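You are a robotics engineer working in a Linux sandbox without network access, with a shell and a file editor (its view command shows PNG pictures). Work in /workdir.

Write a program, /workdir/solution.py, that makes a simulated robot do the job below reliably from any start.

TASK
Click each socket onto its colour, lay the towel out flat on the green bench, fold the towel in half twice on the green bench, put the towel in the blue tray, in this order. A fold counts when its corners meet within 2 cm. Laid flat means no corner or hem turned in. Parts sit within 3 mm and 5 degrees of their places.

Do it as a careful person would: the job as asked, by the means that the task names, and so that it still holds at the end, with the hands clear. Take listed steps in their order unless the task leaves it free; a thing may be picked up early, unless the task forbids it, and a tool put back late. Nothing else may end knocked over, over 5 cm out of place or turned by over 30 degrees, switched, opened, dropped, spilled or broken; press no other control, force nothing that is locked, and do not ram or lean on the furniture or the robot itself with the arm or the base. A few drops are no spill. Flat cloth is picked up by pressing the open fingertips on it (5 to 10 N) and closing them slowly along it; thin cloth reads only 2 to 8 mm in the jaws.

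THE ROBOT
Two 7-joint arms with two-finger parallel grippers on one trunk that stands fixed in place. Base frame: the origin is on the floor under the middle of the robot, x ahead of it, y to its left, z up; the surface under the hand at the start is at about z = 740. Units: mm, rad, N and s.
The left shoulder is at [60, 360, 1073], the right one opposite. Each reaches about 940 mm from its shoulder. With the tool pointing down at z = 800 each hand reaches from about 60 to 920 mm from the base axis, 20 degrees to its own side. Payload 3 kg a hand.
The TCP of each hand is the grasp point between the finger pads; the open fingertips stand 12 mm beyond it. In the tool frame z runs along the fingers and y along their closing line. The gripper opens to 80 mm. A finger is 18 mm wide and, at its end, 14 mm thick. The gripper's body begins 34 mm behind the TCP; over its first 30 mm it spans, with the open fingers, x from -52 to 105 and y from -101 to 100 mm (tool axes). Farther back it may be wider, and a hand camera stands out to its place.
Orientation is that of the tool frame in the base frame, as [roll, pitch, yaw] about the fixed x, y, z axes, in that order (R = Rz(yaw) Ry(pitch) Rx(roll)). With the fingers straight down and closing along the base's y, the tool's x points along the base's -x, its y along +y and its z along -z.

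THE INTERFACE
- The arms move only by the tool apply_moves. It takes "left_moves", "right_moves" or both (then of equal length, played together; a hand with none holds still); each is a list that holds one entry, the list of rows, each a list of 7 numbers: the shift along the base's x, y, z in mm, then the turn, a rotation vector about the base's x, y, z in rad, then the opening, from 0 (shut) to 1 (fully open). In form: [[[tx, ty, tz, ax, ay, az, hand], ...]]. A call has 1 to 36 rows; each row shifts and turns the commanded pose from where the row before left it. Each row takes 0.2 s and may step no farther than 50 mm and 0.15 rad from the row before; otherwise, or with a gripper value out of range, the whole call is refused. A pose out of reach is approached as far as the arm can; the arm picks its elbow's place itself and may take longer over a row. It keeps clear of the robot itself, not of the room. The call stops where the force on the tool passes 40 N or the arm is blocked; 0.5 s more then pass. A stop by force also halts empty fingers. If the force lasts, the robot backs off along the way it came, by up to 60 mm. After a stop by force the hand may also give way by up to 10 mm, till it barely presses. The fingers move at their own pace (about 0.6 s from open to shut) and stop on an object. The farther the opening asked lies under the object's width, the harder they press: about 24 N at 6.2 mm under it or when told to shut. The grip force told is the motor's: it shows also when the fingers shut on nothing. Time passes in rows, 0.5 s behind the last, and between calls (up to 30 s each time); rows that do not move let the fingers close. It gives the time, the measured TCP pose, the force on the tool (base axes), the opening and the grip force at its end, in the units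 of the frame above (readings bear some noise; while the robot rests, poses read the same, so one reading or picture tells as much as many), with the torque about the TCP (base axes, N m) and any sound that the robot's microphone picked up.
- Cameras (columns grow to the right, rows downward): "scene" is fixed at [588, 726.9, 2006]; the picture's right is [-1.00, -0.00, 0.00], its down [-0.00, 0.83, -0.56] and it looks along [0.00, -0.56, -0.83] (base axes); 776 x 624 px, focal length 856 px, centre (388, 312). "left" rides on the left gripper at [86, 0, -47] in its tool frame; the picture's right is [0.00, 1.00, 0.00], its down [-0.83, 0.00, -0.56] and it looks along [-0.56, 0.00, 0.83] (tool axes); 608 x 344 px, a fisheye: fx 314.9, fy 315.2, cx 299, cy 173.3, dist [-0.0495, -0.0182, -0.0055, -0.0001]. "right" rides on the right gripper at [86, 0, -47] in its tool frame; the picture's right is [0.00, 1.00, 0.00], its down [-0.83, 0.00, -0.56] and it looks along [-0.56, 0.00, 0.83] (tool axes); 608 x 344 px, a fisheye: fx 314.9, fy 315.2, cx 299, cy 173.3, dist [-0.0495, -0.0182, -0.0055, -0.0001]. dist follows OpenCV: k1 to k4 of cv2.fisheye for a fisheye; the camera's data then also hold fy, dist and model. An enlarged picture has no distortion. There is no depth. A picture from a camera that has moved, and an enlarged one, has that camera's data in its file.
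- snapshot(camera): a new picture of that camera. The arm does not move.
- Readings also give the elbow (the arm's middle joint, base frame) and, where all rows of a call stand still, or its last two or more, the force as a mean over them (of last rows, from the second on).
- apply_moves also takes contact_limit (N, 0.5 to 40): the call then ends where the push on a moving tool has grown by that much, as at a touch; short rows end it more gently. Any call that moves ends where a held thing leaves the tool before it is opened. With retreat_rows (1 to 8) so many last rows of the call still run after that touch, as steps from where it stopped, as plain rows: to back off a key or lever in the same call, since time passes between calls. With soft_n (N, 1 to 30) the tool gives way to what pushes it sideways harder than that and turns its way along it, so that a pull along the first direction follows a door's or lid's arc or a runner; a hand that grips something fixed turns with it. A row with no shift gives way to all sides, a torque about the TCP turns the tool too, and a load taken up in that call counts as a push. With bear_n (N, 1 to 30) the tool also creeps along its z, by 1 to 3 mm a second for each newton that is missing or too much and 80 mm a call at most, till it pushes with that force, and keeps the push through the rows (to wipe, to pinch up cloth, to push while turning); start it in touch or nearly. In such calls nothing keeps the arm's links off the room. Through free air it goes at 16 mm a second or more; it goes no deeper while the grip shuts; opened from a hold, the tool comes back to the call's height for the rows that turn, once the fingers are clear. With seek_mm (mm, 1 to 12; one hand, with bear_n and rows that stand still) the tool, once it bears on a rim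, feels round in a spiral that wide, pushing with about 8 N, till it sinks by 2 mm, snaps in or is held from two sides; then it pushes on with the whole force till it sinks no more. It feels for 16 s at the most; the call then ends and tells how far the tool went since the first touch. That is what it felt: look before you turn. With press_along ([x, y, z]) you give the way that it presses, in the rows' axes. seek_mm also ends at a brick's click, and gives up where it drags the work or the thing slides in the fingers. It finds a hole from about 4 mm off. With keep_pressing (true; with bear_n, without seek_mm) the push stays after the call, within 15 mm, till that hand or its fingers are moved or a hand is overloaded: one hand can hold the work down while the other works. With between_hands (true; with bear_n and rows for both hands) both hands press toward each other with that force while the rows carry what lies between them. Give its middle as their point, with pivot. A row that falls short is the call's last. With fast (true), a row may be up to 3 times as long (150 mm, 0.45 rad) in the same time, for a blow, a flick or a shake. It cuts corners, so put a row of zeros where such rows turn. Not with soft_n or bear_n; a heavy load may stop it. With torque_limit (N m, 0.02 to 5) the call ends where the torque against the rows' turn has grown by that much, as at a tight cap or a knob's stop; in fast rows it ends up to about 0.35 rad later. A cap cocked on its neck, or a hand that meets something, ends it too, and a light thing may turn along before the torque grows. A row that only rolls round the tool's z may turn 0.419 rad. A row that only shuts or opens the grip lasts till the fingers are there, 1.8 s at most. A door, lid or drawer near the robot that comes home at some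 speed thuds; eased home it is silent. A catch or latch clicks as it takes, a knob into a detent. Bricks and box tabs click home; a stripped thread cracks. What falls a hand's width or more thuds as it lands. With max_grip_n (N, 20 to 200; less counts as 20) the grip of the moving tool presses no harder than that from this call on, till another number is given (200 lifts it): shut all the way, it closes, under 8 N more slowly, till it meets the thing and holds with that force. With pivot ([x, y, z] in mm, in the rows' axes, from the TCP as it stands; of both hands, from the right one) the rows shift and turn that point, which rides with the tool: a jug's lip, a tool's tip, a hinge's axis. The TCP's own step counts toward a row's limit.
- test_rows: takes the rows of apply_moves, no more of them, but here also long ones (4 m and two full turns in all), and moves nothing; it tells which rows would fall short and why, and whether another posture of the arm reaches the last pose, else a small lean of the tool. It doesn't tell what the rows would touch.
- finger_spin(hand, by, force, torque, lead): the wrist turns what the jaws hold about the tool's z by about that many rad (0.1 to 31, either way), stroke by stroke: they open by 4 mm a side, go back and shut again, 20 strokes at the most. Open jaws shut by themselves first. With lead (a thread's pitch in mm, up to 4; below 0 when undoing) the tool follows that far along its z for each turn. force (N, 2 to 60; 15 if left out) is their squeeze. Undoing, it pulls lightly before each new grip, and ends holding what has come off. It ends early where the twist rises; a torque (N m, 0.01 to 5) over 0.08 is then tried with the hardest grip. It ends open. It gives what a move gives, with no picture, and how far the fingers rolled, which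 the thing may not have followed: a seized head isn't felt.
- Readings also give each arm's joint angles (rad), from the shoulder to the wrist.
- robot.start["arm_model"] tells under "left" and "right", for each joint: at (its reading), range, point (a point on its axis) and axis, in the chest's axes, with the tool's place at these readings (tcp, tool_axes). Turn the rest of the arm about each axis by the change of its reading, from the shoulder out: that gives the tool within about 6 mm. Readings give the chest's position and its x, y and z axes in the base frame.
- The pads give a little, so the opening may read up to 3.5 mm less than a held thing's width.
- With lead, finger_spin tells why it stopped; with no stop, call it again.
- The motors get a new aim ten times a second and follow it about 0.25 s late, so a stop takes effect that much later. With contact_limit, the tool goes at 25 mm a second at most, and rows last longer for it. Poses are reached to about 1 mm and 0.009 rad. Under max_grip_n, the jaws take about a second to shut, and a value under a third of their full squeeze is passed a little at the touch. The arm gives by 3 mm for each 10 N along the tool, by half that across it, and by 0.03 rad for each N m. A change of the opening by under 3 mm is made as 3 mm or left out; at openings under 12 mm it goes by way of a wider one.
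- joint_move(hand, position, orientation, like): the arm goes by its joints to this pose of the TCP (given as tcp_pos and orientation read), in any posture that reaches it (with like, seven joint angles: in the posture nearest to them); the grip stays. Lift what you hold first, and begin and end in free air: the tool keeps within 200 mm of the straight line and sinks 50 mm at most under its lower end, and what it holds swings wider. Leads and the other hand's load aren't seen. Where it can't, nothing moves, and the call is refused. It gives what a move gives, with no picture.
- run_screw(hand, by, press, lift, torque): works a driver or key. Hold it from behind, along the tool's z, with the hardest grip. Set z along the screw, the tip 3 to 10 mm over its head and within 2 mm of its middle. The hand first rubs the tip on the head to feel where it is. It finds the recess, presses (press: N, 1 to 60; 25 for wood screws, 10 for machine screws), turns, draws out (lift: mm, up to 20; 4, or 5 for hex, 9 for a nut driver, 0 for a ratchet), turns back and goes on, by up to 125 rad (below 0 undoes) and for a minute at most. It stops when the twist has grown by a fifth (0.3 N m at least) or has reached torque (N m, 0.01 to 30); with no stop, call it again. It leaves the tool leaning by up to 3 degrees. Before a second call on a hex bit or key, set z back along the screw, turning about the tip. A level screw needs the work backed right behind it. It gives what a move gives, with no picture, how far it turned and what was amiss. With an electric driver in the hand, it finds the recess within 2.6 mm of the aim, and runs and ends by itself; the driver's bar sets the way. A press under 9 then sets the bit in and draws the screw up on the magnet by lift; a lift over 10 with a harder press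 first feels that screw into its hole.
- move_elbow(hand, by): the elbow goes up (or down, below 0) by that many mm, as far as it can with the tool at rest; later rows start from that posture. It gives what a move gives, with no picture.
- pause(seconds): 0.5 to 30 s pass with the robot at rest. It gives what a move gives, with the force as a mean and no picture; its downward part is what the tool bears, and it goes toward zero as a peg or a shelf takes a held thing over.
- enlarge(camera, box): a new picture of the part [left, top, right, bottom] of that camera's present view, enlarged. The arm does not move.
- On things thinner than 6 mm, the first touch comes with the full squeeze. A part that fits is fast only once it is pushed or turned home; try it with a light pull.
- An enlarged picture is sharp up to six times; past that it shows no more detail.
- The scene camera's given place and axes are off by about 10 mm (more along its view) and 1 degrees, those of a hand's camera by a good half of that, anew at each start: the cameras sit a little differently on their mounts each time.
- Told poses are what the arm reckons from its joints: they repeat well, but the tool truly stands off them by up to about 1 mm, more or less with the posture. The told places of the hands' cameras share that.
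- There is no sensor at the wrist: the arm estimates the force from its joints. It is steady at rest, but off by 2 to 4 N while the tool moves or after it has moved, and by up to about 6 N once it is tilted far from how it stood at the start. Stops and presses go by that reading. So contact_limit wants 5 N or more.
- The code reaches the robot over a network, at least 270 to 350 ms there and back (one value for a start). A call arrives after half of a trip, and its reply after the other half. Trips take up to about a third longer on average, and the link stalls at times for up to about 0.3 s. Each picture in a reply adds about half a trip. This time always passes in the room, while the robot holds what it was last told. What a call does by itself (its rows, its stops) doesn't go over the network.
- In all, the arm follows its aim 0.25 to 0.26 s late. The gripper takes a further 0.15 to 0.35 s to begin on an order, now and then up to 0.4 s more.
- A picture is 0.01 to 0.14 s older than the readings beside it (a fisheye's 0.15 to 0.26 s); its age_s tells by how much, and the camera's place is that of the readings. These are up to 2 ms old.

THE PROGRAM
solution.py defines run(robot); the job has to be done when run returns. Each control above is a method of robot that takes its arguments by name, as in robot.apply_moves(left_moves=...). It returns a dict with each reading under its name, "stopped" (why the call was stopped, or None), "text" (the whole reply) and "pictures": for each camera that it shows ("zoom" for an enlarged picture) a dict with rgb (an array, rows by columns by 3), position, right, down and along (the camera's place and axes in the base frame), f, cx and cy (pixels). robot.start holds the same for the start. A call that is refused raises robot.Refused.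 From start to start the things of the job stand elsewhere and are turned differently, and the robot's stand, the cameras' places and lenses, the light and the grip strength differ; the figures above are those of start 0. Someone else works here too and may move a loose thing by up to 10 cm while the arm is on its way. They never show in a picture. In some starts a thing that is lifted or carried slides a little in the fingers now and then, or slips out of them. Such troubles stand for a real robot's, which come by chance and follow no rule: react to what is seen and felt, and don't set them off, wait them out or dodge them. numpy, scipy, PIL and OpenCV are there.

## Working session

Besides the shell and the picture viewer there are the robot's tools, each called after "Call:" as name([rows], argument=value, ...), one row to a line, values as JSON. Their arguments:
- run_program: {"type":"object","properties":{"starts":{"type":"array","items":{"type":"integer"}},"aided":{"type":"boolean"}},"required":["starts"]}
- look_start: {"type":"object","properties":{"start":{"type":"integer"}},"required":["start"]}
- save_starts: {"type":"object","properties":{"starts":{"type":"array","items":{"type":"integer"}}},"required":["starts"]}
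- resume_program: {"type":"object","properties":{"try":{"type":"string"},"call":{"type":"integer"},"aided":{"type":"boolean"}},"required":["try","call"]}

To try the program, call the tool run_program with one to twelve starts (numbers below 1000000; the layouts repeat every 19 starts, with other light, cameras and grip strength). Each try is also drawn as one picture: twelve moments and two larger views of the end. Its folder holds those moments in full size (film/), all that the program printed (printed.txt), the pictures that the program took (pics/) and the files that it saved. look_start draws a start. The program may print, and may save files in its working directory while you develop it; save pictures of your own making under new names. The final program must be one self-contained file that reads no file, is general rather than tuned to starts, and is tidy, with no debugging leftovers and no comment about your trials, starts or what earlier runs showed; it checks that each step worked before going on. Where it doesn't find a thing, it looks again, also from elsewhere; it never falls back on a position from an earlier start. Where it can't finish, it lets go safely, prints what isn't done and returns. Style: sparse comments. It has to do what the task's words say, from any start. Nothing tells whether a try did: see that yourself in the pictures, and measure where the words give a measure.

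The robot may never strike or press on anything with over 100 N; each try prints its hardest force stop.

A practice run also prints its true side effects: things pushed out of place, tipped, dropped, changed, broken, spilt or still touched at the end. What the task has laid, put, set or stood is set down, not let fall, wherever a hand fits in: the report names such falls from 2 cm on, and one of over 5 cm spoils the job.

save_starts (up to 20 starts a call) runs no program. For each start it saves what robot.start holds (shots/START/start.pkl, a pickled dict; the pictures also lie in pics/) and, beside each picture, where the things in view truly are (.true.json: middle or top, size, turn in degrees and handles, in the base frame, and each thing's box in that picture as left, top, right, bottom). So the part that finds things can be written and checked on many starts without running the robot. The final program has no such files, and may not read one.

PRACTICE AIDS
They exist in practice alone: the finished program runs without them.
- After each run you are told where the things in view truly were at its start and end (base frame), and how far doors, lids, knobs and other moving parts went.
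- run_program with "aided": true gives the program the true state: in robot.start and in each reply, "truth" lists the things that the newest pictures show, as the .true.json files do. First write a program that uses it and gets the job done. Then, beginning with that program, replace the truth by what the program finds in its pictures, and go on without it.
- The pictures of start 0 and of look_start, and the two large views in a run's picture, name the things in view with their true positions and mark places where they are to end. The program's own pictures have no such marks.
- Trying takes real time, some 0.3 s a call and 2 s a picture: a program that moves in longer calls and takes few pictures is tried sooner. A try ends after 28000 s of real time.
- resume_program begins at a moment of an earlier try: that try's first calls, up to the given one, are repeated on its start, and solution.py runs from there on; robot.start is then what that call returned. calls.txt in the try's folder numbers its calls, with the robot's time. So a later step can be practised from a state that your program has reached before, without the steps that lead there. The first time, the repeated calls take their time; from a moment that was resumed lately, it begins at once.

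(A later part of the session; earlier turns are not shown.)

```bash
cd /workdir; cat src/50_arms.py src/60_socket_job.py
```

```text
# ---------------------------------------------------------------- the arms

def bearing(hand, p):
    return heading([p[0] - 60, p[1] - 360 * SIDE[hand]])


def wrist_angle(hand, p, yaw):
    """The yaw as the wrist would turn to it, and how far that is from the middle of its range."""
    middle = bearing(hand, p) - 0.785 * SIDE[hand]
    return middle + wrap(yaw - middle), abs(wrap(yaw - middle))


def lean_and_yaw(hand, p, axes):
    lean = turn_between(-UP, axes[:, 2])
    return np.r_[lean, wrist_angle(hand, p, heading(-(rot(-lean) @ axes)[:, 0]))[0]]


def clearance(p, axes, opening, obstacles):
    """The least distance of the gripper from the bench and from a cloud of points."""
    gap = opening / 2
    boxes = np.array([[[-9, gap, -20], [9, gap + 15, 12.5]], [[-13, gap, -34], [13, gap + 30, -17]],
                      [[-24, 0, -150], [24, 102, -34]], [[-52, 0, -150], [-24, 50, -49]],
                      [[24, 0, -150], [96, 30, -50]], [[24, 0, -150], [106, 30, -62]]])
    local = (obstacles - p) @ axes
    local[:, 1] = np.abs(local[:, 1])
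    outside = np.maximum(np.maximum(boxes[:, :1] - local, local - boxes[:, 1:]), 0)
    corners = np.concatenate([box_corners(low * [1, 0, 1] - high * [0, 1, 0], high) for low, high in boxes])
    return min(np.linalg.norm(outside, axis=2).min(initial=99), (p + corners @ axes.T)[:, 2].min() - BENCH + 3)


class Arms:
    """Both arms and the cameras. A goal is (position, axes, opening in mm); None or nothing keeps what is."""

    def __init__(self, robot):
        self.robot, self.now = robot, robot.start
        self.opening = {hand: min(80.0, self.width(hand)) for hand in HANDS}
        self.mounts = {camera: np.zeros(6) for camera in ("scene",) + HANDS}
        self.eyes = {}
        for hand in HANDS:
            p, axes = self.pose(hand)
            eye, eye_axes = camera_pose(robot.start["pictures"][hand])
            self.eyes[hand] = (axes.T @ (eye - p), axes.T @ eye_axes)

    def pose(self, hand):
        return self.tcp(hand), Rotation.from_euler("xyz", self.now[hand + "_orientation"]).as_matrix()

    def tcp(self, hand):
        return np.array(self.now[hand + "_tcp_pos"], float)

    def width(self, hand):
        return self.now[hand + "_gripper_width"]

    def plan(self, goals, step):
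        goals = {hand: g if isinstance(g, list) else [g] for hand, g in goals.items()}
        state = {hand: (*self.pose(hand), self.opening[hand]) for hand in goals}
        rows = {hand: [] for hand in goals}
        for legs in zip(*goals.values()):
            spans, count = {}, 1
            for hand, leg in zip(goals, legs):
                old = state[hand]
                new = state[hand] = tuple(o if n is None else n for o, n in zip(old, (*leg, None, None)))
                a, b = lean_and_yaw(hand, *old[:2]), lean_and_yaw(hand, *new[:2])
                spans[hand] = (new[0] - old[0], a, b)
                count = max(count, norm(new[0] - old[0]) / step, (norm(b[:3] - a[:3]) + abs(b[3] - a[3])) / 0.14)
            count = int(np.ceil(count))
            for hand, (shift, a, b) in spans.items():
                turns = [rot(q[:3]) @ tool(q[3]) for q in np.linspace(a, b, count + 1)]
                rows[hand] += [[*shift / count, *rotvec(s @ r.T), state[hand][2] / 80] for r, s in zip(turns, turns[1:])]
        return rows

    def play(self, rows, **options):
        """Plays the rows; gives the reason if they were stopped."""
        for first in range(0, len(next(iter(rows.values()))), 36):
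            part = {hand: [[float(x) for x in row] for row in r[first:first + 36]] for hand, r in rows.items()}
            self.now = self.robot.apply_moves(**{hand + "_moves": [r] for hand, r in part.items()}, **options)
            self.opening.update({hand: 80 * r[-1][6] for hand, r in part.items()})
            if self.now["stopped"]:
                return self.now["stopped"]
        return None

    def move(self, goals, step=45.0, **options):
        return self.play(self.plan(goals, step), **options)

    def go(self, hand, *goals, step=45.0):
        """A move of one hand that has to arrive."""
        self.travel({hand: list(goals)}, step)

    def travel(self, goals, step=45.0):
        ends = {hand: [goal[0] for goal in legs if goal[0] is not None][-1] for hand, legs in goals.items()}
        for _ in range(2):
            stopped = self.move(goals, step)
            miss = max(norm(self.tcp(hand) - end) for hand, end in ends.items())
            if stopped or miss < 3 or miss > 20:
                break
            goals = {hand: (end,) for hand, end in ends.items()}
        if stopped or miss > 6:
            raise Trouble(f"a hand did not get through: {stopped or 'out of reach'}")

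    def grip(self, hands, openings, **options):
        return self.play({hand: [[0] * 6 + [o / 80] for o in openings] for hand in hands}, **options)

    def wait(self, seconds):
        self.now = self.robot.pause(seconds=seconds)

    def reaches(self, hand, *goals):
        """Whether the last goal is in reach by way of the others."""
        steps = np.array(self.plan({hand: list(goals)}, 45.0)[hand])
        rows = []
        for part in np.array_split(steps, min(len(steps), 36)):
            turn = np.linalg.multi_dot([np.eye(3)] + [rot(row[3:6]) for row in part[::-1]])
            rows.append([float(x) for x in (*part[:, :3].sum(0), *rotvec(turn), 1)])
        try:
            return "would fall short" not in self.robot.test_rows(**{hand + "_moves": [rows]})["text"]
        except self.robot.Refused:
            return False

    def rise(self, hand, z):
        if self.tcp(hand)[2] < z:
            self.move({hand: (at(self.tcp(hand), z),)})

    def park(self, *hands):
        """Takes hands up and aside, where their cameras overlook the bench."""
        self.move({hand: [(at(self.tcp(hand), max(self.tcp(hand)[2], BENCH + 150)),),
                          (at((430, 300 * SIDE[hand]), BENCH + 360), tool(0, 0.35), 80)] for hand in hands})

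    def viewpoint(self, hand, point, yaw, pitch, distance):
        """The pose from which the hand's camera looks straight at a point."""
        axes = tool(yaw, pitch)
        eye, eye_axes = self.eyes[hand]
        return point - axes @ (eye + distance * eye_axes[:, 2]), axes

    def look(self, camera, point, radius):
        """An enlarged picture of a ball round a point, with the fingers marked as hiding what is behind them."""
        picture = self.robot.start["pictures"][camera]
        eye, eye_axes = camera_pose(picture)
        if camera in HANDS:
            p, axes = self.pose(camera)
            eye, eye_axes = p + axes @ self.eyes[camera][0], axes @ self.eyes[camera][1]
        q = (point - eye) @ eye_axes
        off = np.arctan2(norm(q[:2]), q[2])
        off = off * (1 + picture["dist"][0] * off ** 2) if camera in HANDS else np.tan(off)
        size = np.array(picture["rgb"].shape[1::-1])
        half = picture["f"] * np.arctan2(radius, norm(q))
        middle = np.clip([picture["cx"], picture["cy"]] + picture["f"] * off * unit(q[:2]), 10, size - 10)
        box = np.r_[np.maximum(middle - half, 0), np.minimum(middle + half, size)]
        reply = self.robot.enlarge(camera=camera, box=[int(b) for b in box])
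        view = View(reply["pictures"]["zoom"], camera, self.mounts[camera])
        if camera in HANDS:
            gap, margin = self.width(camera) / 2, 0.5 if self.mounts[camera].any() else 6.0
            finger = np.r_[box_corners([-9 - margin, gap - margin, -20], [9 + margin, gap + 15 + margin, 12 + margin]),
                           box_corners([-14, gap + 10, -40], [14, gap + 36, -34])]
            for side in (1, -1):
                view.hide(p + finger * [1, side, 1] @ axes.T)
        return view


# ---------------------------------------------------------------- clicking the sockets on

GRIP_HEIGHT = 22.0
CARRY = PAD_LEVEL + LENGTH + 40
PRESS = 27.0


class SocketJob:
    def __init__(self, arms):
        self.arms = arms
        self.hand = self.rail = self.board = None
        self.loose, self.seated, self.perched = {}, set(), set()

    def run(self):
        self.find_rail()
        self.calibrate()
        tries = np.zeros(8)
        for _ in range(12):
            try:
                self.survey()
                if len(self.seated) == 8:
                    return
                for colour in sorted(self.perched):
                    self.press_home(colour)
                while any(tries[c] < 7 for c in self.loose):
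                    colour = min(self.loose, key=lambda c: (tries[c] + 2 * (not self.loose[c].stands), -self.rail.seat(c)[0]))
                    tries[colour] += 1
                    self.handle(self.loose[colour])
            except Trouble as trouble:
                note("TROUBLE", trouble)
                self.let_go()
        self.survey()
        if len(self.seated) < 8:
            raise Trouble("sockets not clicked on: " + ", ".join(COLOURS[c] for c in range(8) if c not in self.seated))

    # -- looking

    def find_rail(self):
        arms = self.arms
        for ahead, aside in ((0, 0), (220, 0), (100, 200), (100, -150)):
            arms.move({h: [(at(arms.tcp(h), max(arms.tcp(h)[2], BENCH + 150)),),
                           (at((430 + ahead, (280 + aside) * SIDE[h]), BENCH + 360), tool(0, 0.35), 80)] for h in HANDS})
            views = [arms.look(h, at(arms.tcp(h) + [90, 0, 0], BENCH), 300) for h in HANDS]
            self.rail, pads = spot_rail(views, Grid([200, -750], [1100, 750], 3.0), np.radians(np.arange(0, 360, 2.0)))
            note("spotted", self.rail.p, pads)
            if pads > 3.8:
                self.hand = self.hand or ("left" if self.rail.p[1] > -100 else "right")
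                self.find_board(views)
                return
        raise Trouble("the socket rail was not found")

    def find_board(self, views):
        grid = Grid(self.rail.p - 420, self.rail.p + 420, 3.0)
        evidence = seen = 0
        for view in views:
            rgb, free = view.flatten(grid, BOARD)
            hue, sat, val = hue_sat_val(rgb)
            wood = ramp(np.abs(hue - 38), 16, 10) * ramp(sat, 0.28, 0.36)
            evidence += (np.maximum(ramp(sat, 0.24, 0.17), wood) * ramp(val, 0.2, 0.3) - bench_likeness(rgb)) * free
            seen += free
        evidence = evidence / np.maximum(seen, 1) * ~grid.paint(self.rail.outline(3))
        self.board, score = grid.find_rectangle(evidence, np.array([170.0, 90.0]), np.radians(np.arange(-45, 46, 1.5)))
        note("board", self.board.middle, self.board.angle * 57.3, score)

    def views_of(self, hand, point, stances, breadth=0.6, offsets=((0, 0, 0),)):
        """Pictures of a place from several (yaw, pitch, distance) stances."""
        views = []
        for yaw, pitch, distance in stances:
            p, axes = self.arms.viewpoint(hand, point, yaw * SIDE[hand], pitch, distance)
            here = self.arms.tcp(hand)
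            self.arms.move({hand: [(at(here, max(here[2], CARRY)),), (at(p, max(p[2], CARRY)), axes), (p,)]})
            views += [self.arms.look(hand, point + offset, breadth * distance) for offset in offsets]
        return views

    def calibrate(self):
        """Works out how the hand cameras truly sit, from pictures of the rail."""
        views = []
        for hand in sorted(HANDS, key=lambda h: h == self.hand):
            self.arms.park(*(h for h in HANDS if h != hand))
            stances = ((0, 0.1, 330), (0, 0, 160), (-0.9, -0.2, 240), (-1.7, 0.3, 180), (-1.4, 0.1, 350))
            if hand == self.hand:
                stances = ((0, 0, 360), (0.7, 0.5, 260), (0.8, 0, 135), (0, 0, 135), (-0.8, 0, 135), (-1.6, 0, 135),
                           (-2.3, 0, 135), (-1.57, 0.55, 260), (-1.2, 0, 360))
            views += self.views_of(hand, self.rail.p, stances)
        self.rail, agree = fit_rail(views, self.rail, [30, 30, 10, 0.3, 0.3, 0.3], (4, 4, 2, 1, 1), self.arms.mounts)
        note("rail", self.rail.p, self.rail.up * 57.3, agree)
        if self.rail.up[2] > 0.9997 and abs(self.rail.p[2] - PAD_LEVEL) < 5:
            self.rail.p[2] = PAD_LEVEL
            self.rail, agree = fit_rail(views, self.rail, [30, 30, 0.02, 0.3, 0.3, 0.3], (2, 1, 1), self.arms.mounts)
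        note("rail", self.rail.p, self.rail.up * 57.3, agree, *[self.arms.mounts[h] * [1, 1, 1, 57, 57, 57] for h in HANDS])

    def on_stud(self, colour, height=0.0):
        return Socket(colour, self.rail.seat(colour) + height * self.rail.up, self.rail.up)

    def track_rail(self, views, afresh=False, held=None):
        """Fits the rail to pictures, leaving out what the sockets hide; tells whether it is plainly there.

        Afresh, it may lie anywhere near and at another tilt; otherwise it has only slid a little.
        """
        rail = self.rail
        if afresh:
            grid = Grid(rail.p - 320, rail.p + 320, 2.0)
            seen, _ = spot_rail(views, grid, heading(rail.axes[:, 0]) + np.radians(np.arange(-60, 61)))
            rails = [rail, match_rail(views, rail, 6, False), match_rail(views, seen, 15, True)]
            rail = rails[(rail_match(views, rails) + [0.06, 0.04, 0]).argmax()]
        saved = [view.free.copy() for view in views]
        for view in views:
            for socket in [Socket(c, rail.seat(c), rail.up) for c in self.seated | self.perched] + ([held] if held else []):
                view.hide(socket.hull(1.5))
        if afresh:
            rail, agree = fit_rail(views, rail, [9, 9, 3, 0.2, 0.2, 0.1], (3, 3, 2, 1))
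            if rail.up[2] > 0.9997 and abs(rail.p[2] - PAD_LEVEL) < 3:
                level = Rail(at(rail.p, PAD_LEVEL), rot([0, 0, heading(rail.axes[:, 0])]))
                rail, agree = fit_rail(views, level, [9, 9, 0.02, 1e-4, 1e-4, 0.1], (2, 1))
        else:
            rail, agree = fit_rail(views, match_rail(views, rail, 8, False), [5, 5, 0.02, 1e-4, 1e-4, 0.01], (3, 1.5, 1))
        match = rail_match(views, [rail])[0]
        for view, free in zip(views, saved):
            view.free = free
        note("track", rail.p - self.rail.p, rail.up * 57.3, agree, match)
        if agree > 14 * len(views) and match > 0.55:
            self.rail = rail
            return True
        return False

    def survey(self):
        """Finds the rail, the board and every socket afresh."""
        for turn in (0, 0.3, -0.3):
            middle = at((2 * self.board.middle + self.rail.p[:2]) / 3 + [0, 30 * SIDE[self.hand]], BOARD)
            stances = [(yaw + turn, 0.05, 350) for yaw in (0, -0.8, -1.57)]
            views = self.views_of(self.hand, middle, stances, 0.47, ((-105, 0, 0), (105, 0, 0)))
            if self.track_rail(views, afresh=True):
                break
            self.find_rail()
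            self.arms.park(*(h for h in HANDS if h != self.hand))
        else:
            raise Trouble("the socket rail was lost")
        self.find_board(views)
        self.loose, self.seated, self.perched = {}, set(), set()
        for colour in range(8):
            self.judge(views, colour)
        self.find_loose(views, Grid(middle - 330, middle + 330, 1.5))
        for offset in ((0, 250), (250, 100), (0, -300), (250, -200), (250, 350), (-150, 0)):
            if len(self.loose) + len(self.seated | self.perched) < 8:
                centre = middle + [offset[0], offset[1] * SIDE[self.hand], 0]
                views = self.views_of(self.hand, centre, ((0, 0, 350), (-0.9, 0, 350)), 0.47, ((-105, 0, 0), (105, 0, 0)))
                self.find_loose(views, Grid(centre - 280, centre + 280, 1.5))

    def judge(self, views, colour):
        """Notes whether a socket is clicked on its stud, only perched on it, or not there."""
        middles = np.array([self.on_stud(colour, h).middle for h in np.arange(-4, 13, 0.5)])
        socket = best_socket(views, colour, middles, self.rail.up[None], 0.5)
        height = (socket.foot - self.rail.seat(colour)) @ self.rail.up
        note("judge", COLOURS[colour], height, socket.score)
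        self.seated.discard(colour)
        self.perched.discard(colour)
        if socket.score > LIKELY:
            (self.seated if height < 2.2 else self.perched).add(colour)

    def find_loose(self, views, grid):
        for view in views:
            view.hide(self.rail.hull())
            for colour in self.seated | self.perched:
                view.hide(self.on_stud(colour).hull(1))
            view.fields.clear()
        allowed = ~grid.paint(self.rail.outline(3))
        for colour in range(8):
            if colour not in self.seated | self.perched | set(self.loose):
                socket = find_socket(views, grid, colour, allowed)
                note("found", COLOURS[colour], socket.foot, socket.axis, socket.score)
                if socket.score > LIKELY + 0.08 * (not socket.stands):
                    self.loose[colour] = socket
            if colour in self.loose:
                allowed &= np.linalg.norm(grid.xy - self.loose[colour].middle[:2], axis=2) > 20

    # -- planning

    def obstacles(self, without):
        board = Grid(self.board.middle - 200, self.board.middle + 200, 5.0).points(BOARD).reshape(-1, 3)
        rail = self.rail.place([[x, y, 0 if y else STUD_HEIGHT] for x in np.linspace(-1, 1, 67) * RAIL[0]
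                                for y in (-RAIL[1], -12, 0, 12, RAIL[1])])
        sockets = [s for s in self.loose.values() if s.colour != without] + [self.on_stud(c) for c in self.seated | self.perched]
        rims = [np.linspace(s.hull()[::2], s.hull()[1::2], 5).reshape(-1, 3) for s in sockets]
        return np.concatenate([board[self.board.outside(board) < 0] - 2.5 * UP, rail] + rims)

    def grasps(self, socket, others):
        """Poses in which to take a socket, the most direct first: (position, axes, way that the socket is to point)."""
        options = []
        if abs(socket.axis[2]) > 0.7:
            for yaw in np.arange(-np.pi, np.pi, 0.15):
                for pitch in (0, 0.3, -0.3, 0.55, -0.55) if socket.stands else (-0.6,):
                    for higher in (0, 4):
                        p = socket.middle + (GRIP_HEIGHT - LENGTH / 2 + higher) * UP
                        cost = 0.6 * abs(wrap(yaw + 0.3 * SIDE[self.hand])) + 0.3 * higher + 8 * abs(pitch) + 2 * (pitch != 0)
                        options.append((cost, p, tool(yaw, pitch), UP if socket.stands else at(-way(yaw), 0)))
        else:
            for turn, pitch, along in ((np.pi, -0.6, 20), (0, 0.87, 27), (np.pi, -0.45, 22), (0, 0.75, 27)):
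                for higher in (0, 2):
                    p = socket.foot + along * socket.axis + (max(17.0 - socket.radius, 0) + higher) * UP
                    options.append((len(options), p, tool(heading(socket.axis) + turn, pitch), UP))
        rated = []
        for cost, p, axes, goal in options:
            room = clearance(p, axes, 2 * socket.radius + 10, others[np.linalg.norm(others - p, axis=1) < 150])
            if room > 0 and wrist_angle(self.hand, p, lean_and_yaw(self.hand, p, axes)[3])[1] < 2.95:
                rated.append((cost + 2 * max(5 - room, 0), p, axes, goal))
        return [option[1:] for option in sorted(rated, key=lambda option: option[0])]

    def choose_grasp(self, socket):
        tested = []
        for p, axes, goal in self.grasps(socket, self.obstacles(socket.colour)):
            if any(norm(rotvec(axes @ other.T)) < 0.25 for other in tested):
                continue
            tested.append(axes)
            if self.arms.reaches(self.hand, *self.approach(p, axes), (p,), (p - at(12 * way(bearing(self.hand, p)), 0),)):
                return p, axes, goal
            if len(tested) > 40:
                break
        raise Trouble(f"no way to take the {COLOURS[socket.colour]} socket")

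    def approach(self, p, axes, opening=None):
        hover = p - 45 * axes[:, 2]
        high = max(hover[2], CARRY + 10)
        here = self.arms.tcp(self.hand)
        return (at(here, max(here[2], high)),), (at(hover, high), axes, opening), (hover,)

    # -- handling

    def handle(self, socket):
        arms, hand = self.arms, self.hand
        p, axes, goal = self.choose_grasp(socket)
        note("##", COLOURS[socket.colour], p, lean_and_yaw(hand, p, axes))
        opening = 2 * socket.radius + 10
        arms.go(hand, *self.approach(p, axes, opening + 20))
        view = arms.look(hand, socket.middle, 45)
        seen = refine_socket([view], socket, 5)
        note("close", seen.middle - socket.middle, seen.axis, seen.score)
        if seen.score < LIKELY:
            raise Trouble("the socket is not where it was")
        axes = rot(turn_between(socket.axis, seen.axis)) @ axes
        p = p + seen.middle - socket.middle
        arms.go(hand, (p - 28 * axes[:, 2], axes, opening + 4), step=20)
        if arms.move({hand: [(p - 20 * axes[:, 2], None, opening), (p,)]}, step=5, contact_limit=9):
            raise Trouble("the fingers met something")
        arms.grip([hand], [0] * 3)
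        if abs(arms.width(hand) - 2 * socket.radius + 0.5) > 3:
            raise Trouble("the socket is not in the fingers")
        del self.loose[socket.colour]
        p, axes = arms.pose(hand)
        held = Socket(socket.colour, (seen.foot - p) @ axes * [1, 0, 1], seen.axis @ axes)
        arms.go(hand, (p + 12 * UP,), (at(p, CARRY + 10),), step=30)
        if held.axis[2] < -0.97:
            self.click_on(held)
        else:
            self.set_down(held, goal)

    def in_hand(self, held):
        """Looks how the held socket (given in the tool's frame) now sits in the fingers."""
        p, axes = self.arms.pose(self.hand)
        view = self.arms.look(self.hand, p + axes @ held.middle, 32)
        best = Socket(held.colour, p + axes @ held.foot, axes @ held.axis)
        for slide, turn, sharpness in ((1.5, 0.1, 0.7), (0.5, 0.035, 0.3)):
            steps = np.array([best.axis * along + np.cross(best.axis, axes[:, 1]) * aside
                              for along in range(-6, 7) for aside in (-1, 0, 1)]) * slide
            turns = np.array([rot(axes[:, 1] * k * turn) @ best.axis for k in range(-4, 5)])
            best = best_socket([view], held.colour, best.middle + steps, turns, sharpness)
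        seen = Socket(held.colour, (best.foot - p) @ axes, best.axis @ axes, best.score)
        note("in hand", held.foot, seen.foot, seen.axis, seen.score)
        shifted = norm(seen.foot - held.foot) > 2.5 or norm(seen.axis - held.axis) > 0.09
        return seen if shifted and seen.score > LIKELY else held

    def pose_for(self, held, foot, axis, yaw):
        """The tool pose that puts the held socket's foot at a place, with its axis along the given one."""
        axes = rot(turn_between(UP, axis)) @ tool(yaw) @ rot(turn_between(held.axis, -UP))
        return foot - axes @ held.foot, axes

    def click_on(self, held):
        arms, hand, colour = self.arms, self.hand, held.colour

        def above(height):
            return self.pose_for(held, self.on_stud(colour, height).foot, self.rail.up, self.rail_yaw())

        def offset():
            return (arms.tcp(hand) - above(0)[0]) @ self.rail.axes

        def find_stud():
            p, axes = arms.pose(hand)
            view = arms.look(hand, self.rail.seat(colour) - 15 * at(way(self.rail_yaw()), 0), 75)
            return self.track_rail([view], held=Socket(colour, p + axes @ held.foot, axes @ held.axis))

        for attempt in range(5):
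            if norm(offset()[:2]) > 10:
                arms.go(hand, (at(above(50)[0], max(above(50)[0][2], CARRY + 10)), above(0)[1]), above(26))
            else:
                arms.go(hand, above(32), above(26), step=15)
            held = self.in_hand(held)
            if held.axis[2] > -0.96 or held.foot[2] < 16:
                break
            if not find_stud():
                self.refind_rail()
                continue
            for height in (6, 4.5, 3, 2):
                arms.move({hand: above(STUD_HEIGHT + height)}, step=10)
                if norm(offset()[:2]) < 0.45:
                    break
            arms.move({hand: above(-1)}, step=2, contact_limit=7)
            snapped = self.snapped()
            note("touch at", offset())
            for seek in ({}, {"seek_mm": 4.0}, {})[attempt > 0:]:
                if not snapped:
                    arms.grip([hand], [0] * (2 if seek else 4), bear_n=PRESS if seek or offset()[2] < 8.7 else 14,
                              press_along=[float(x) for x in -self.rail.up], **seek)
                    snapped = self.snapped()
                    note("pressed to", offset(), seek, snapped)
            if offset()[2] < -2:
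                arms.move({hand: (arms.tcp(hand) - offset()[2] * self.rail.up,)}, step=3)
            if not snapped:
                find_stud()
                held = self.in_hand(held)
                note("pressed at", offset())
            if snapped or norm(offset()[:2]) < 2.5 and offset()[2] < 6.5:
                self.release(held, arms.tcp(hand) + 45 * self.rail.up)
                self.check_seat(colour)
                if colour in self.perched:
                    self.press_home(colour)
                if colour not in self.seated:
                    raise Trouble("the socket is not on its stud")
                return
        arms.rise(hand, CARRY + 10)
        self.set_down(held, UP)

    def rail_yaw(self):
        return wrap(2 * heading(self.rail.axes[:, 0])) / 2

    def snapped(self):
        return any(sound in str(self.arms.now.get("heard")) for sound in ("snap", "click"))

    def refind_rail(self):
        views = self.views_of(self.hand, self.rail.p, ((-1.57, 0.2, 340), (-0.7, 0, 340), (0, 0, 340)), 0.7)
        if self.track_rail(views, afresh=True):
            self.find_board(views)

    def release(self, held, clear):
        opening = 2 * held.radius + 12
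        self.arms.grip([self.hand], [opening])
        self.arms.move({self.hand: (clear, None, opening)}, step=15)

    def check_seat(self, colour):
        self.arms.grip([self.hand], [60])
        view = self.arms.look(self.hand, self.on_stud(colour).middle, 70)
        self.seated.add(colour)
        self.track_rail([view])
        self.judge([view], colour)

    def press_home(self, colour):
        """Pushes a perched socket down with the shut fingertips."""
        arms, hand, up = self.arms, self.hand, self.rail.up
        axes = rot(turn_between(UP, up)) @ tool(self.rail_yaw())
        top = self.rail.seat(colour) + (LENGTH + 12.5) * up
        arms.go(hand, *self.approach(top + 15 * up, axes, 4), (top + 15 * up,))
        arms.move({hand: (top - 2 * up,)}, step=2, contact_limit=6)
        arms.grip([hand], [4] * 8, bear_n=30)
        arms.go(hand, (top + 12 * up,), (top + 25 * up,), step=4)
        self.check_seat(colour)

    def free_places(self, held, goal):
        """Poses in which the held socket can be set down with room round it, the handiest first."""
        others = self.obstacles(held.colour)
        tall = others[others[:, 2] > BOARD]
        best = self.rail.p[:2] + [0, 110 * SIDE[self.hand]]
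        spots = Grid(self.board.middle - 200, self.board.middle + 200, 20.0).xy.reshape(-1, 2)
        spots = spots[(self.board.outside(spots) < -28) & (np.linalg.norm(spots - [60, 360 * SIDE[self.hand]], axis=1) > 340)]
        room = np.array([np.linalg.norm(tall[:, :2] - xy, axis=1).min() for xy in spots])
        spots = spots[np.argsort(np.linalg.norm(spots - best, axis=1) + 10 * np.maximum(55 - room, 0))]
        for yaw in np.array([-0.8, -1.57, 0, -2.3, 0.8, 1.57] if held.axis[0] < 0 else [0, -1.57, 1.57, -0.8, 0.8]) * SIDE[self.hand]:
            axis = UP if goal[2] > 0.5 else at(-way(yaw), 0)
            places = (Socket(held.colour, at(xy, BOARD + held.radius * (goal[2] < 0.5)), axis) for xy in spots)
            clear = (place for place in places if np.linalg.norm(tall - place.middle, axis=1).min() > held.radius + 16
                     and clearance(*self.pose_for(held, place.foot, axis, yaw), 2 * held.radius + 14, tall) > 6)
            yield from ((place, yaw) for place in islice(clear, 0, 12, 4))

    def set_down(self, held, goal):
        arms, hand = self.arms, self.hand
        for place, yaw in self.free_places(held, goal):
            p, axes = self.pose_for(held, place.foot, place.axis, yaw)
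            if arms.reaches(hand, (at(p, CARRY + 25), axes), (p,), (p - 45 * axes[:, 2],)):
                break
        else:
            raise Trouble("no room to set a socket down")
        arms.go(hand, (at(arms.tcp(hand), CARRY + 25),), (at(p, CARRY + 25), axes))
        held = self.in_hand(held)
        p, axes = self.pose_for(held, place.foot, place.axis, yaw)
        arms.go(hand, (p + 25 * UP, axes), (p + 12 * UP,), step=20)
        arms.move({hand: (p - 14 * UP,)}, step=2, contact_limit=5)
        note("set down", arms.tcp(hand) - p)
        self.release(held, arms.tcp(hand) - 40 * axes[:, 2] + 10 * UP)
        arms.grip([hand], [60])
        socket = socket_near([arms.look(hand, place.middle, 55)], held.colour, place.middle)
        note("stands", socket.foot, socket.axis, socket.score)
        if socket.score < LIKELY:
            raise Trouble("the socket did not stay where it was set")
        self.loose[held.colour] = socket

    def let_go(self):
        """Gets the hand empty and clear after a mishap."""
        arms, hand = self.arms, self.hand
        p, axes = arms.pose(hand)
        if arms.opening[hand] < 1 and arms.width(hand) > 8:
            arms.move({hand: (at(p, max(p[2] - 20, BENCH + 60)),)}, step=10, contact_limit=6)
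            arms.move({hand: (at(p, BENCH + 12),)}, step=3, contact_limit=6)
        arms.grip([hand], [min(max(arms.opening[hand], arms.width(hand) + 10), 80)])
        arms.move({hand: (arms.tcp(hand) - 35 * axes[:, 2],)}, step=15)
        arms.rise(hand, CARRY + 30)
        arms.grip([hand], [80])
```

```bash
cd /workdir; cat src/30_rail.py src/40_sockets.py; cat dev/hooks.py dev/build.sh dev/x3.py dev/ld.py dev/layouts.py dev/sum.sh dev/lg.sh
```

```text
# ---------------------------------------------------------------- the rail

BOARD = BENCH + 12
PAD_LEVEL = BOARD + 14
STUDS = np.array([-143.0, -107, -70, -32, 8, 50, 94, 141])
STUD_HEIGHT = 9.3
PAD = np.array([13.4, 20.0])
RAIL = np.array([165.0, 25.0])


class Rail:
    """The middle of the pads' plane, and axes with x from pink to white."""

    def __init__(self, p, axes):
        self.p, self.axes = p, axes
        self.up = axes[:, 2]

    def moved(self, change):
        return Rail(self.p + change[:3], rot(change[3:6]) @ self.axes)

    def place(self, local):
        return self.p + np.asarray(local) @ self.axes.T

    def seat(self, colour):
        return self.place([STUDS[colour], 0, 0])

    def outline(self, margin=0.0):
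        return self.place(np.c_[SQUARE * (RAIL + margin), np.zeros(4)])[:, :2]

    def hull(self):
        return self.place(box_corners([*-RAIL, -13], [*RAIL, 1]))


def spot_rail(views, grid, headings):
    """The level rail that best matches the row of colours, and how many pads match."""
    maps, seen = 0, 0
    for view in views:
        rgb, free = view.flatten(grid, PAD_LEVEL)
        pads = [likeness(rgb, c) * free for c in range(8)]
        pads[7] *= ramp(rgb.min(2), 120, 170)
        maps, seen = maps + np.array(pads), seen + free
    maps = [blur(m / np.maximum(seen, 1), 7 / grid.cell) for m in maps]
    best = (-1, None, 0)
    for angle in headings:
        score = sum(cv2.warpAffine(m, np.c_[np.eye(2), -s * way(angle)[::-1] / grid.cell], grid.shape[::-1])
                    for m, s in zip(maps, STUDS))
        if score.max() > best[0]:
            best = (score.max(), grid.xy[np.unravel_index(score.argmax(), grid.shape)], angle)
    return Rail(at(best[1], PAD_LEVEL), rot([0, 0, best[2]])), best[0]


def rail_match(views, rails):
    """How well rails match the pictures, from 0 to 1: coloured pads on a black ground."""
    pads = [[s + x, y, 0] for s in STUDS for x, y in SQUARE * (PAD - 2.5)]
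    ground = [[s + x, y, 0] for s in STUDS for x, y in np.r_[SQUARE * (PAD + [2.5, -4]), SQUARE * (PAD + [-4, 2.5])]]
    points = np.array([rail.p for rail in rails])[:, None] + np.array(pads + ground) @ np.array([rail.axes.T for rail in rails])
    total = weight = 0
    for view in views:
        uv = view.project(points)
        rgb, free = view.sample(uv), view.sample(uv, view.free)
        like = np.concatenate([likeness(rgb[:, 4 * c:4 * c + 4], c) * ramp(rgb[:, 4 * c:4 * c + 4].max(2), 30, 130 if c == 7 else 45)
                               for c in range(8)] + [ramp(rgb[:, 32:].max(2), 75, 45)], 1)
        total, weight = total + like * free, weight + free
    return np.sqrt(total[:, :32].sum(1) / (weight[:, :32].sum(1) + 1) * total[:, 32:].sum(1) / (weight[:, 32:].sum(1) + 1))


def match_rail(views, rail, reach, may_tilt):
    """The best match among rails shifted by up to reach; if they may tilt, they also turn, roll and sink."""
    def best(changes):
        rails = [rail.moved(np.array(change, float)) for change in changes]
        return rails[(rail_match(views, rails) - 0.001 * np.linalg.norm(np.array(changes)[:, :3], axis=1)).argmax()]

    for _ in range(3 if may_tilt else 1):
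        rail = best([[*shift, 0, 0, turn] for shift in lattice(reach, reach / 5)
                     for turn in (np.arange(-3, 4) * reach / 800 if may_tilt else [0])])
        if may_tilt:
            level = turn_between(rail.up, UP)
            tilts = [np.zeros(3)] + [level + roll * rail.axes[:, 0] for roll in (0, 0.17, -0.17, 0.3, -0.3)]
            rail = best([[*(shift + z * UP), *tilt] for shift in lattice(2, 2) for z in (0, -3, 3, -7, -12, 12) for tilt in tilts])
        reach = max(reach / 2, 5)
    return rail


def pad_edges():
    """Points on the pads' edges, each with its outward normal."""
    sides = [(n * PAD + t * across(n) * PAD, n) for n in np.array([[1, 0], [0, 1], [-1, 0], [0, -1]])
             for t in np.linspace(-0.85, 0.85, 10)]
    return (np.array([[s + p[0], p[1], 0] for s in STUDS for p, _ in sides]),
            np.array([[n[0], n[1], 0.0] for _ in STUDS for _, n in sides]))


def match_pad_edges(view, rail, reach):
    """Model points with the pixels and normals of the pad edges found within reach (mm) of them."""
    local, outward = pad_edges()
    points, outward = rail.place(local), outward @ rail.axes.T
    step = min(0.25, reach / 6)
    steps = np.arange(-reach - 3 * step, reach + 3.1 * step, step)
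    along = np.cross(rail.up, outward)
    uv = view.project(points[:, None, None] + steps[:, None, None] * outward[:, None, None]
                      + np.array([-0.8, 0, 0.8])[:, None] * along[:, None, None])
    rgb = view.sample(uv).mean(2)
    vivid = 2 * rgb.max(2) - rgb.min(2)
    fall = blur(vivid[:, :-4] - vivid[:, 4:], 0.01) / step
    top = fall.max(1, keepdims=True)
    near = np.abs(np.arange(fall.shape[1]) - fall.argmax(1)[:, None]) <= 3
    weight = np.maximum(fall - 0.5 * top, 0) * near + 1e-9
    offset = (weight * steps[2:-2]).sum(1) / weight.sum(1)
    good = (top[:, 0] > 50) & (np.abs(offset) < reach) & (view.sample(uv, view.free).min((1, 2)) > 0.99)
    found = points + offset[:, None] * outward
    pixel = view.project(found)
    tangent = unit(view.project(found + along) - pixel)
    return local[good], pixel[good], np.stack([-tangent[:, 1], tangent[:, 0]], 1)[good]


def match_pad_middles(view, rail):
    grid = Grid(rail.p - 200, rail.p + 200, 2.0)
    seen, _ = spot_rail([view], grid, heading(rail.axes[:, 0]) + np.radians(np.arange(-4, 5)))
    local = np.array([[s, 0, 0] for s in STUDS if view.sees(seen.place([s, 0, 0])) > 0.9] * 2).reshape(-1, 3)
    return local, view.project(seen.place(local)), np.repeat(np.eye(2), len(local) // 2, 0)


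def solve_rail(views, matches, rail, slack, prior, mounts=None):
    """Moves the rail, and the cameras' mounts if given, till the matched points fit; also gives the misfits in mm."""
    cameras = sorted({view.camera for view in views}) if mounts else []

    def misfits(x):
        moved = rail.moved(x)
        for view in views if mounts else ():
            view.set_mount(x[6 + 6 * cameras.index(view.camera):][:6])
        parts = [((view.project(moved.place(local)) - uv) * normal).sum(1) / view.scale(rail.p)
                 for view, (local, uv, normal) in zip(views, matches)]
        drift = np.r_[moved.p - prior[0].p, rotvec(moved.axes @ prior[0].axes.T)] / prior[1]
        loose = x[6:] / np.tile([6, 6, 6, 0.012, 0.012, 0.012], len(cameras))
        return np.concatenate(parts), np.r_[drift, loose]

    def cost(x):
        data, rest = misfits(x)
        return np.r_[np.sign(data) * np.sqrt(np.log1p((data / slack) ** 2)), rest]

    x = np.concatenate([np.zeros(6)] + [mounts[c] for c in cameras])
    x = least_squares(cost, x, x_scale=np.tile([1, 1, 1, 0.005, 0.005, 0.005], len(x) // 6), max_nfev=15).x
    for k, camera in enumerate(cameras):
        mounts[camera] = x[6 + 6 * k:][:6]
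    return rail.moved(x), misfits(x)[0]


def fit_rail(views, rail, spread, reaches, mounts=None):
    """The rail fitted to its pads' edges, and the number of edge points that agree with it."""
    prior = (rail, np.array(spread))
    if mounts:
        rail, _ = solve_rail(views, [match_pad_middles(v, rail) for v in views], rail, 2.0, prior, mounts)
    for reach in reaches:
        matches = [match_pad_edges(view, rail, reach) for view in views]
        rail, misfit = solve_rail(views, matches, rail, max(reach / 3, 0.4), prior, mounts)
    return rail, int((np.abs(misfit) < 0.5).sum())


# ---------------------------------------------------------------- the sockets

LENGTH, BAND = 32.0, 20.0
LIKELY, CERTAIN = 0.22, 0.45
RADII = np.array([[7.9, 6.5, 4.4], [7.9, 7.4, 5.1], [8.7, 8.7, 6.2], [9.2, 9.1, 6.8],
                  [10.3, 10.3, 7.4], [11.4, 11.5, 8.7], [12.7, 12.8, 9.7], [14.8, 14.4, 11.2]])


class Socket:
    """A socket by the middle of its coloured end (foot) and the way from there to its chrome end."""

    def __init__(self, colour, foot, axis, score=0.0):
        self.colour, self.foot, self.axis, self.score = colour, foot, axis, score
        self.radius = RADII[colour, 0]
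        self.middle = foot + axis * LENGTH / 2
        self.stands = axis[2] > 0.7

    def hull(self, margin=0.0):
        frame = frame_along(self.axis)
        rim = [frame[:, :2] @ way(a) * (self.radius + margin) for a in np.arange(12) * np.pi / 6]
        return np.array([self.foot + r + self.axis * h for r in rim for h in (-margin, LENGTH + margin)])


def socket_model(colour, from_top):
    """Edge points, their tangents and points of the colour; x is toward the viewer, z along the socket."""
    band, top, bore = RADII[colour]
    front, whole = np.linspace(-1.3, 1.3, 9), np.arange(16) * np.pi / 8
    arcs = [(band, 0, front), (top, BAND, front), (top, LENGTH, whole), (bore, LENGTH, whole)]
    if not from_top:
        arcs = [(top, LENGTH - 0.5, front), (band, BAND, front), (band, 0, whole), (4.2, 0, whole)]
    arcs.append((band, 9.5, front[2:7]))
    points = [[*r * way(a), h] for r, h, angles in arcs for a in angles]
    tangents = [[*across(way(a)), 0] for _, _, angles in arcs for a in angles]
    for h in np.linspace(2, LENGTH - 2, 8):
        points += [[0.7, side * (band if h < BAND else top), h] for side in (-1, 1)]
        tangents += [[0, 0, 1]] * 2
    paint = [[*band * way(a), h] for a in (-0.9, -0.3, 0.3, 0.9) for h in (3, 7, 11, 15)]
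    chrome = [[*top * way(a), h] for a in (-0.7, 0, 0.7) for h in (25, 29)]
    return np.array(points), np.array(tangents, float), np.array(paint + chrome)


def socket_scores(views, colour, feet, axes, sharpness):
    """How well sockets at these poses match the pictures' edges and colours, from 0 to about 1."""
    models = [np.array(part) for part in zip(socket_model(colour, False), socket_model(colour, True))]
    edges = edge_weight = tint = tint_weight = 0
    for view in views:
        if not view.sees(feet[::7] + axes[::7] * LENGTH / 2).any():
            continue
        to_camera = view.p - feet - axes * LENGTH / 2
        height = (to_camera * axes).sum(1)
        toward = unit(to_camera - height[:, None] * axes)
        frames = np.stack([toward, np.cross(axes, toward), axes], 1)
        points, tangents, faces = (m[(height > 0).astype(int)] @ frames for m in models)
        scale = view.scale(feet[0])
        uv = view.project(points + feet[:, None])
        du, dv = np.moveaxis(view.project(points + feet[:, None] + 0.1 * tangents) - uv, -1, 0) / (0.1 * scale)
        length = np.hypot(du, dv) + 1e-6
        field = view.sample(uv, view.edge_field(sharpness * scale))
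        edges += ((field[..., 0] * (dv * dv - du * du) - field[..., 1] * 2 * du * dv) / length).sum(1)
        edge_weight += (view.sample(uv, view.free) * length).sum(1)
        uv = view.project(faces + feet[:, None])
        side_on = (unit(to_camera) * toward).sum(1, keepdims=True)
        weight = view.sample(uv, view.free) * ramp(side_on, 0.1, 0.4)
        rgb = view.sample(uv)
        like, contrast = likeness(rgb, colour) * weight, 0.5
        if COLOURS[colour] == "white":
            shade = rgb.sum(2) / (np.median(rgb[:, :16].sum(2), axis=1, keepdims=True) + 1)
            like, contrast = like * ramp(np.abs(shade - 1), 0.4, 0.2), 0.5 * (axes[:, 2] < 0.5)
        tint += like[:, :16].mean(1) - contrast * like[:, 16:].mean(1)
        tint_weight += weight[:, :16].mean(1)
    if np.isscalar(edges):
        return np.zeros(len(feet))
    return edges / (edge_weight + 10) * (0.3 + 0.7 * ramp((tint + 0.05) / (tint_weight + 0.1), 0, 0.8))


def best_socket(views, colour, middles, axes, sharpness):
    """The best of all pairs of these middles and axes."""
    middles, axes = np.repeat(middles, len(axes), 0), np.tile(axes, (len(middles), 1))
    feet = middles - axes * LENGTH / 2
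    scores = socket_scores(views, colour, feet, axes, sharpness)
    k = scores.argmax()
    return Socket(colour, feet[k], axes[k], scores[k])


def refine_socket(views, socket, reach=3.0):
    for span, step, turn in ((reach, 1.0, 0.1), (1.0, 0.25, 0.03)):
        axes = [socket.axis] if socket.stands else [rot(UP * a * turn) @ socket.axis for a in range(-3, 4)]
        socket = best_socket(views, socket.colour, socket.middle + lattice(span, step), np.array(axes), 0.2 + 0.4 * step)
    return socket


def socket_near(views, colour, xy):
    """The best socket round a place: standing or lying, on the bench or on the board."""
    level = np.array([at(way(a), 0) for a in np.arange(24) * np.pi / 12])
    found = []
    for height, axes, step in ((LENGTH / 2, UP[None], 2.0), (RADII[colour, 0], level, 3.0)):
        for ground in (BOARD, BENCH):
            rough = best_socket(views, colour, at(xy, ground + height) + lattice(15, step), axes, 0.5 * step)
            found.append(refine_socket(views, rough) if rough.score > 0.08 else rough)
        if max(s.score for s in found) > CERTAIN:
            break
    return max(found, key=lambda s: s.score)


def socket_hints(views, grid, colour):
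    """Maps that peak where a socket of this colour may be."""
    tint = rings = seen = 0
    radius = RADII[colour, 1:, None] / grid.cell
    angles = np.arange(24) * np.pi / 12
    for view in views:
        rgb, free = view.flatten(grid, BOARD + 6)
        like = likeness(rgb, colour) * free
        if COLOURS[colour] == "white":
            like *= rgb.min(2) / 255
        elif COLOURS[colour] != "green":
            large = cv2.morphologyEx(np.uint8(blur(like, 2) > 0.3), cv2.MORPH_OPEN, disc(26 / grid.cell))
            like *= 1 - cv2.dilate(large, disc(45 / grid.cell))
        tint += cv2.morphologyEx(blur(like, 5 / grid.cell), cv2.MORPH_TOPHAT, np.ones((int(50 / grid.cell),) * 2))
        seen += free
        if COLOURS[colour] == "white":
            rgb, free = view.flatten(grid, BOARD + LENGTH)
            field = blur(edge_ways(rgb), 0.8) * free[..., None]
            for r in radius:
                for a in angles:
                    rings += cv2.warpAffine(field @ way(2 * a), np.c_[np.eye(2), r * way(a)], grid.shape[::-1])
    seen = blur(seen, 3) + 0.5
    return [tint / seen] + ([] if np.isscalar(rings) else [rings / seen])


def find_socket(views, grid, colour, allowed):
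    spots = [xy for hint in socket_hints(views, grid, colour) for xy in grid.peaks(hint * allowed, 4, 22)]
    best = Socket(colour, np.zeros(3), UP)
    for xy in spots:
        if best.score < CERTAIN:
            best = max(best, socket_near(views, colour, xy), key=lambda s: s.score)
    return best




# ======== development hooks
import pickle as _pk, time as _time, traceback as _tb
_LOG = open('log.txt', 'w'); _N = [0, 0]; _T0 = _time.time()
def _fmt(x):
    if isinstance(x, np.ndarray): return str(np.round(x.astype(float), 2 if np.abs(x).max(initial=0) < 4 else 1).tolist()).replace(' ', '')
    if isinstance(x, (float, np.floating)): return '%.2f' % x
    if isinstance(x, (list, tuple)): return '(' + ' '.join(_fmt(y) for y in x) + ')'
    return str(x)
def note(*a): print(*[_fmt(x) for x in a], file=_LOG, flush=True)
class _Spy:
    def __init__(s, r): s._r = r; s.start = r.start; s.Refused = r.Refused; s.truth = r.start.get('truth'); s.pic = None
    def __getattr__(s, name):
        def call(**kw):
            out = getattr(s._r, name)(**kw); _N[0] += 1
            if out.get('truth'): s.truth = out['truth']
            if name == 'enlarge': s.pic = out['pictures']['zoom']
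            elif name == 'test_rows': note('  #%d test' % _N[0], out['text'][:260].replace('\n', ' '))
            else:
                hs = [h for h in HANDS if h + '_moves' in kw or kw.get('hand') == h] or HANDS
                note('  #%d t=%.0f' % (_N[0], out['clock']), name if name != 'apply_moves' else len(kw[hs[0] + '_moves'][0]), {k: v for k, v in kw.items() if 'moves' not in k} or '',
                     *[(h[0], np.array(out[h + '_tcp_pos']), np.round(out[h + '_wrist_force']).astype(int).tolist(), out[h + '_gripper_width'], round(out[h + '_grip_force'])) for h in hs],
                     (out['stopped'] or '')[:150], out.get('heard', '') or '')
            return out
        return call
_look = Arms.look
def _look2(self, camera, point, radius):
    import sys
    v = _look(self, camera, point, radius); _N[1] += 1; v.name = 'v%03d_%s' % (_N[1], sys._getframe(1).f_code.co_name.strip('<>'))
    pic = dict(self.robot.pic); pic['rgb'] = cv2.imencode('.png', pic['rgb'])[1]
    _pk.dump(dict(pic=pic, camera=camera, mount=self.mounts[camera].copy(), free=np.packbits(v.free > 0.5), truth=self.robot.truth,
                  now={k: x for k, x in self.now.items() if k not in ('pictures', 'arm_model')}), open(v.name + '.pkl', 'wb'))
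    note('  #%d %s %s' % (_N[0], v.name, camera))
    return v
Arms.look = _look2
_run = run
def run(robot):
    try: _run(_Spy(robot))
    except Exception: note(_tb.format_exc()); print(_tb.format_exc()[-400:])
    note('real time', _time.time() - _T0)
#!/bin/bash
# build.sh [experiment.py] -> development build with hooks;  build.sh final -> clean file
cd /workdir
if [ "$1" = final ]; then cat src/[0-9]*.py | grep -v '^ *note(' > solution.py; else cat src/[0-9]*.py $1 dev/hooks.py > solution.py; fi
python3 -c "import ast;ast.parse(open('solution.py').read())" && wc -l solution.py
def run(robot):
    arms=Arms(robot); job=SocketJob(arms); job.run(); arms.park('left')
import pickle,glob,os,sys,time
for f in sorted(glob.glob('/workdir/src/[0-9]*.py')): exec(compile(open(f).read(),f,'exec'))
def note(*a): print(*a)
np.set_printoptions(precision=2,suppress=True,linewidth=170)
def load(pat,mounts=None):
    out=[]
    for f in sorted(glob.glob('/workdir/runs/'+pat+'.pkl')):
        d=pickle.load(open(f,'rb'))
        if isinstance(d,dict):
            pic=d['pic']; pic['rgb']=cv2.imdecode(pic['rgb'],1); v=View(pic,d['camera'],mounts[d['camera']] if mounts else d['mount']); v.truth=d['truth']; v.now=d['now']
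            v.free=np.unpackbits(d['free'])[:v.free.size].reshape(v.free.shape).astype(np.float32)
        else:
            pic,tr=d[:2]; cam='right' if ('R' in os.path.basename(f)) else 'left'
            v=View(pic,cam,mounts[cam] if mounts else np.zeros(6)); v.truth=tr
        v.name=f; out.append(v)
    return out
def montage(ims,cols,size,out='/workdir/dev/v.png'):
    ims=[cv2.resize(np.uint8(np.clip(i,0,255)),None,fx=size/max(i.shape[:2]),fy=size/max(i.shape[:2]),interpolation=cv2.INTER_AREA) for i in ims]
    H=max(i.shape[0] for i in ims); W=max(i.shape[1] for i in ims)
    M=np.zeros((-(-len(ims)//cols)*H,cols*W,3),np.uint8)
    for k,im in enumerate(ims): M[k//cols*H:k//cols*H+im.shape[0],k%cols*W:k%cols*W+im.shape[1]]=im if im.ndim==3 else im[...,None]
    cv2.imwrite(out,M[:,:,::-1])
def dots(im,uv,col=(0,255,255),r=1):
    for p in np.clip(np.reshape(uv,(-1,2)),-999,9999): cv2.circle(im,(int(p[0]*16),int(p[1]*16)),int(r*16),col,-1,cv2.LINE_AA,4)
    return im
import json, glob, numpy as np, cv2
def things(s):
    d={}; socks={}
    for c in ('scene','left','right'):
        for x in json.load(open(f'/workdir/shots/{s}/pics/000_{c}.true.json'))['things']:
            if x['name']=='banded socket': socks[tuple(x['centre'])]=x
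            else: d[x['name']]=x
    d['socks']=list(socks.values()); return d
def rect(c,size,yaw):
    a=np.radians(yaw); R=np.array([[np.cos(a),-np.sin(a)],[np.sin(a),np.cos(a)]])
    return np.array(c[:2])+(np.array([[1,1],[1,-1],[-1,-1],[-1,1]])*np.array(size[:2])/2)@R.T
if __name__=='__main__':
    ims=[]
    for s in range(19):
        d=things(s); im=np.full((300,400,3),255,np.uint8)
        f=lambda P:np.int32(np.c_[(700-np.atleast_2d(P)[:,1])/3.8,(1200-np.atleast_2d(P)[:,0])/3.5*3.5/3.8])
        b=d['green bench']; cv2.fillPoly(im,[f(rect(b['top'],b['size'],b['yaw']))],(170,220,170))
        for n,c in (('socket board',(160,160,160)),('socket rail',(0,0,0)),('blue tray',(255,100,0))):
            if n in d: cv2.fillPoly(im,[f(rect(d[n]['centre'],d[n]['size'],d[n]['yaw']))],c)
        for y in (360,-360):
            for r in (790,860): cv2.circle(im,tuple(map(int,f([60,y])[0])),int(r/3.8),(0,0,200),1)
        t=d['towel']['centre']; cv2.polylines(im,[f(rect(t,[350,350],0))],True,(0,0,255))
        cv2.putText(im,str(s),(5,20),0,.7,(0,0,0),2); ims.append(im)
    ims.append(im*0)
    cv2.imwrite('dev/v.png',np.vstack([np.hstack(ims[i:i+4]) for i in range(0,20,4)]))
#!/bin/bash
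grep -E "^(rail |##|TROUBLE|in hand|touch|pressed|stands|set down|close|$2)" /workdir/runs/$1/log.txt | sed -E 's/-0\.0,/0,/g; s/0\.0,/0,/g' | cut -c1-80 | tr '\n' '|' | sed 's/##/\n##/g'
#!/bin/bash
# lg.sh run pattern width lines
grep -E "$2" /workdir/runs/$1/log.txt | cut -c1-${3:-140} | head -${4:-60}
```

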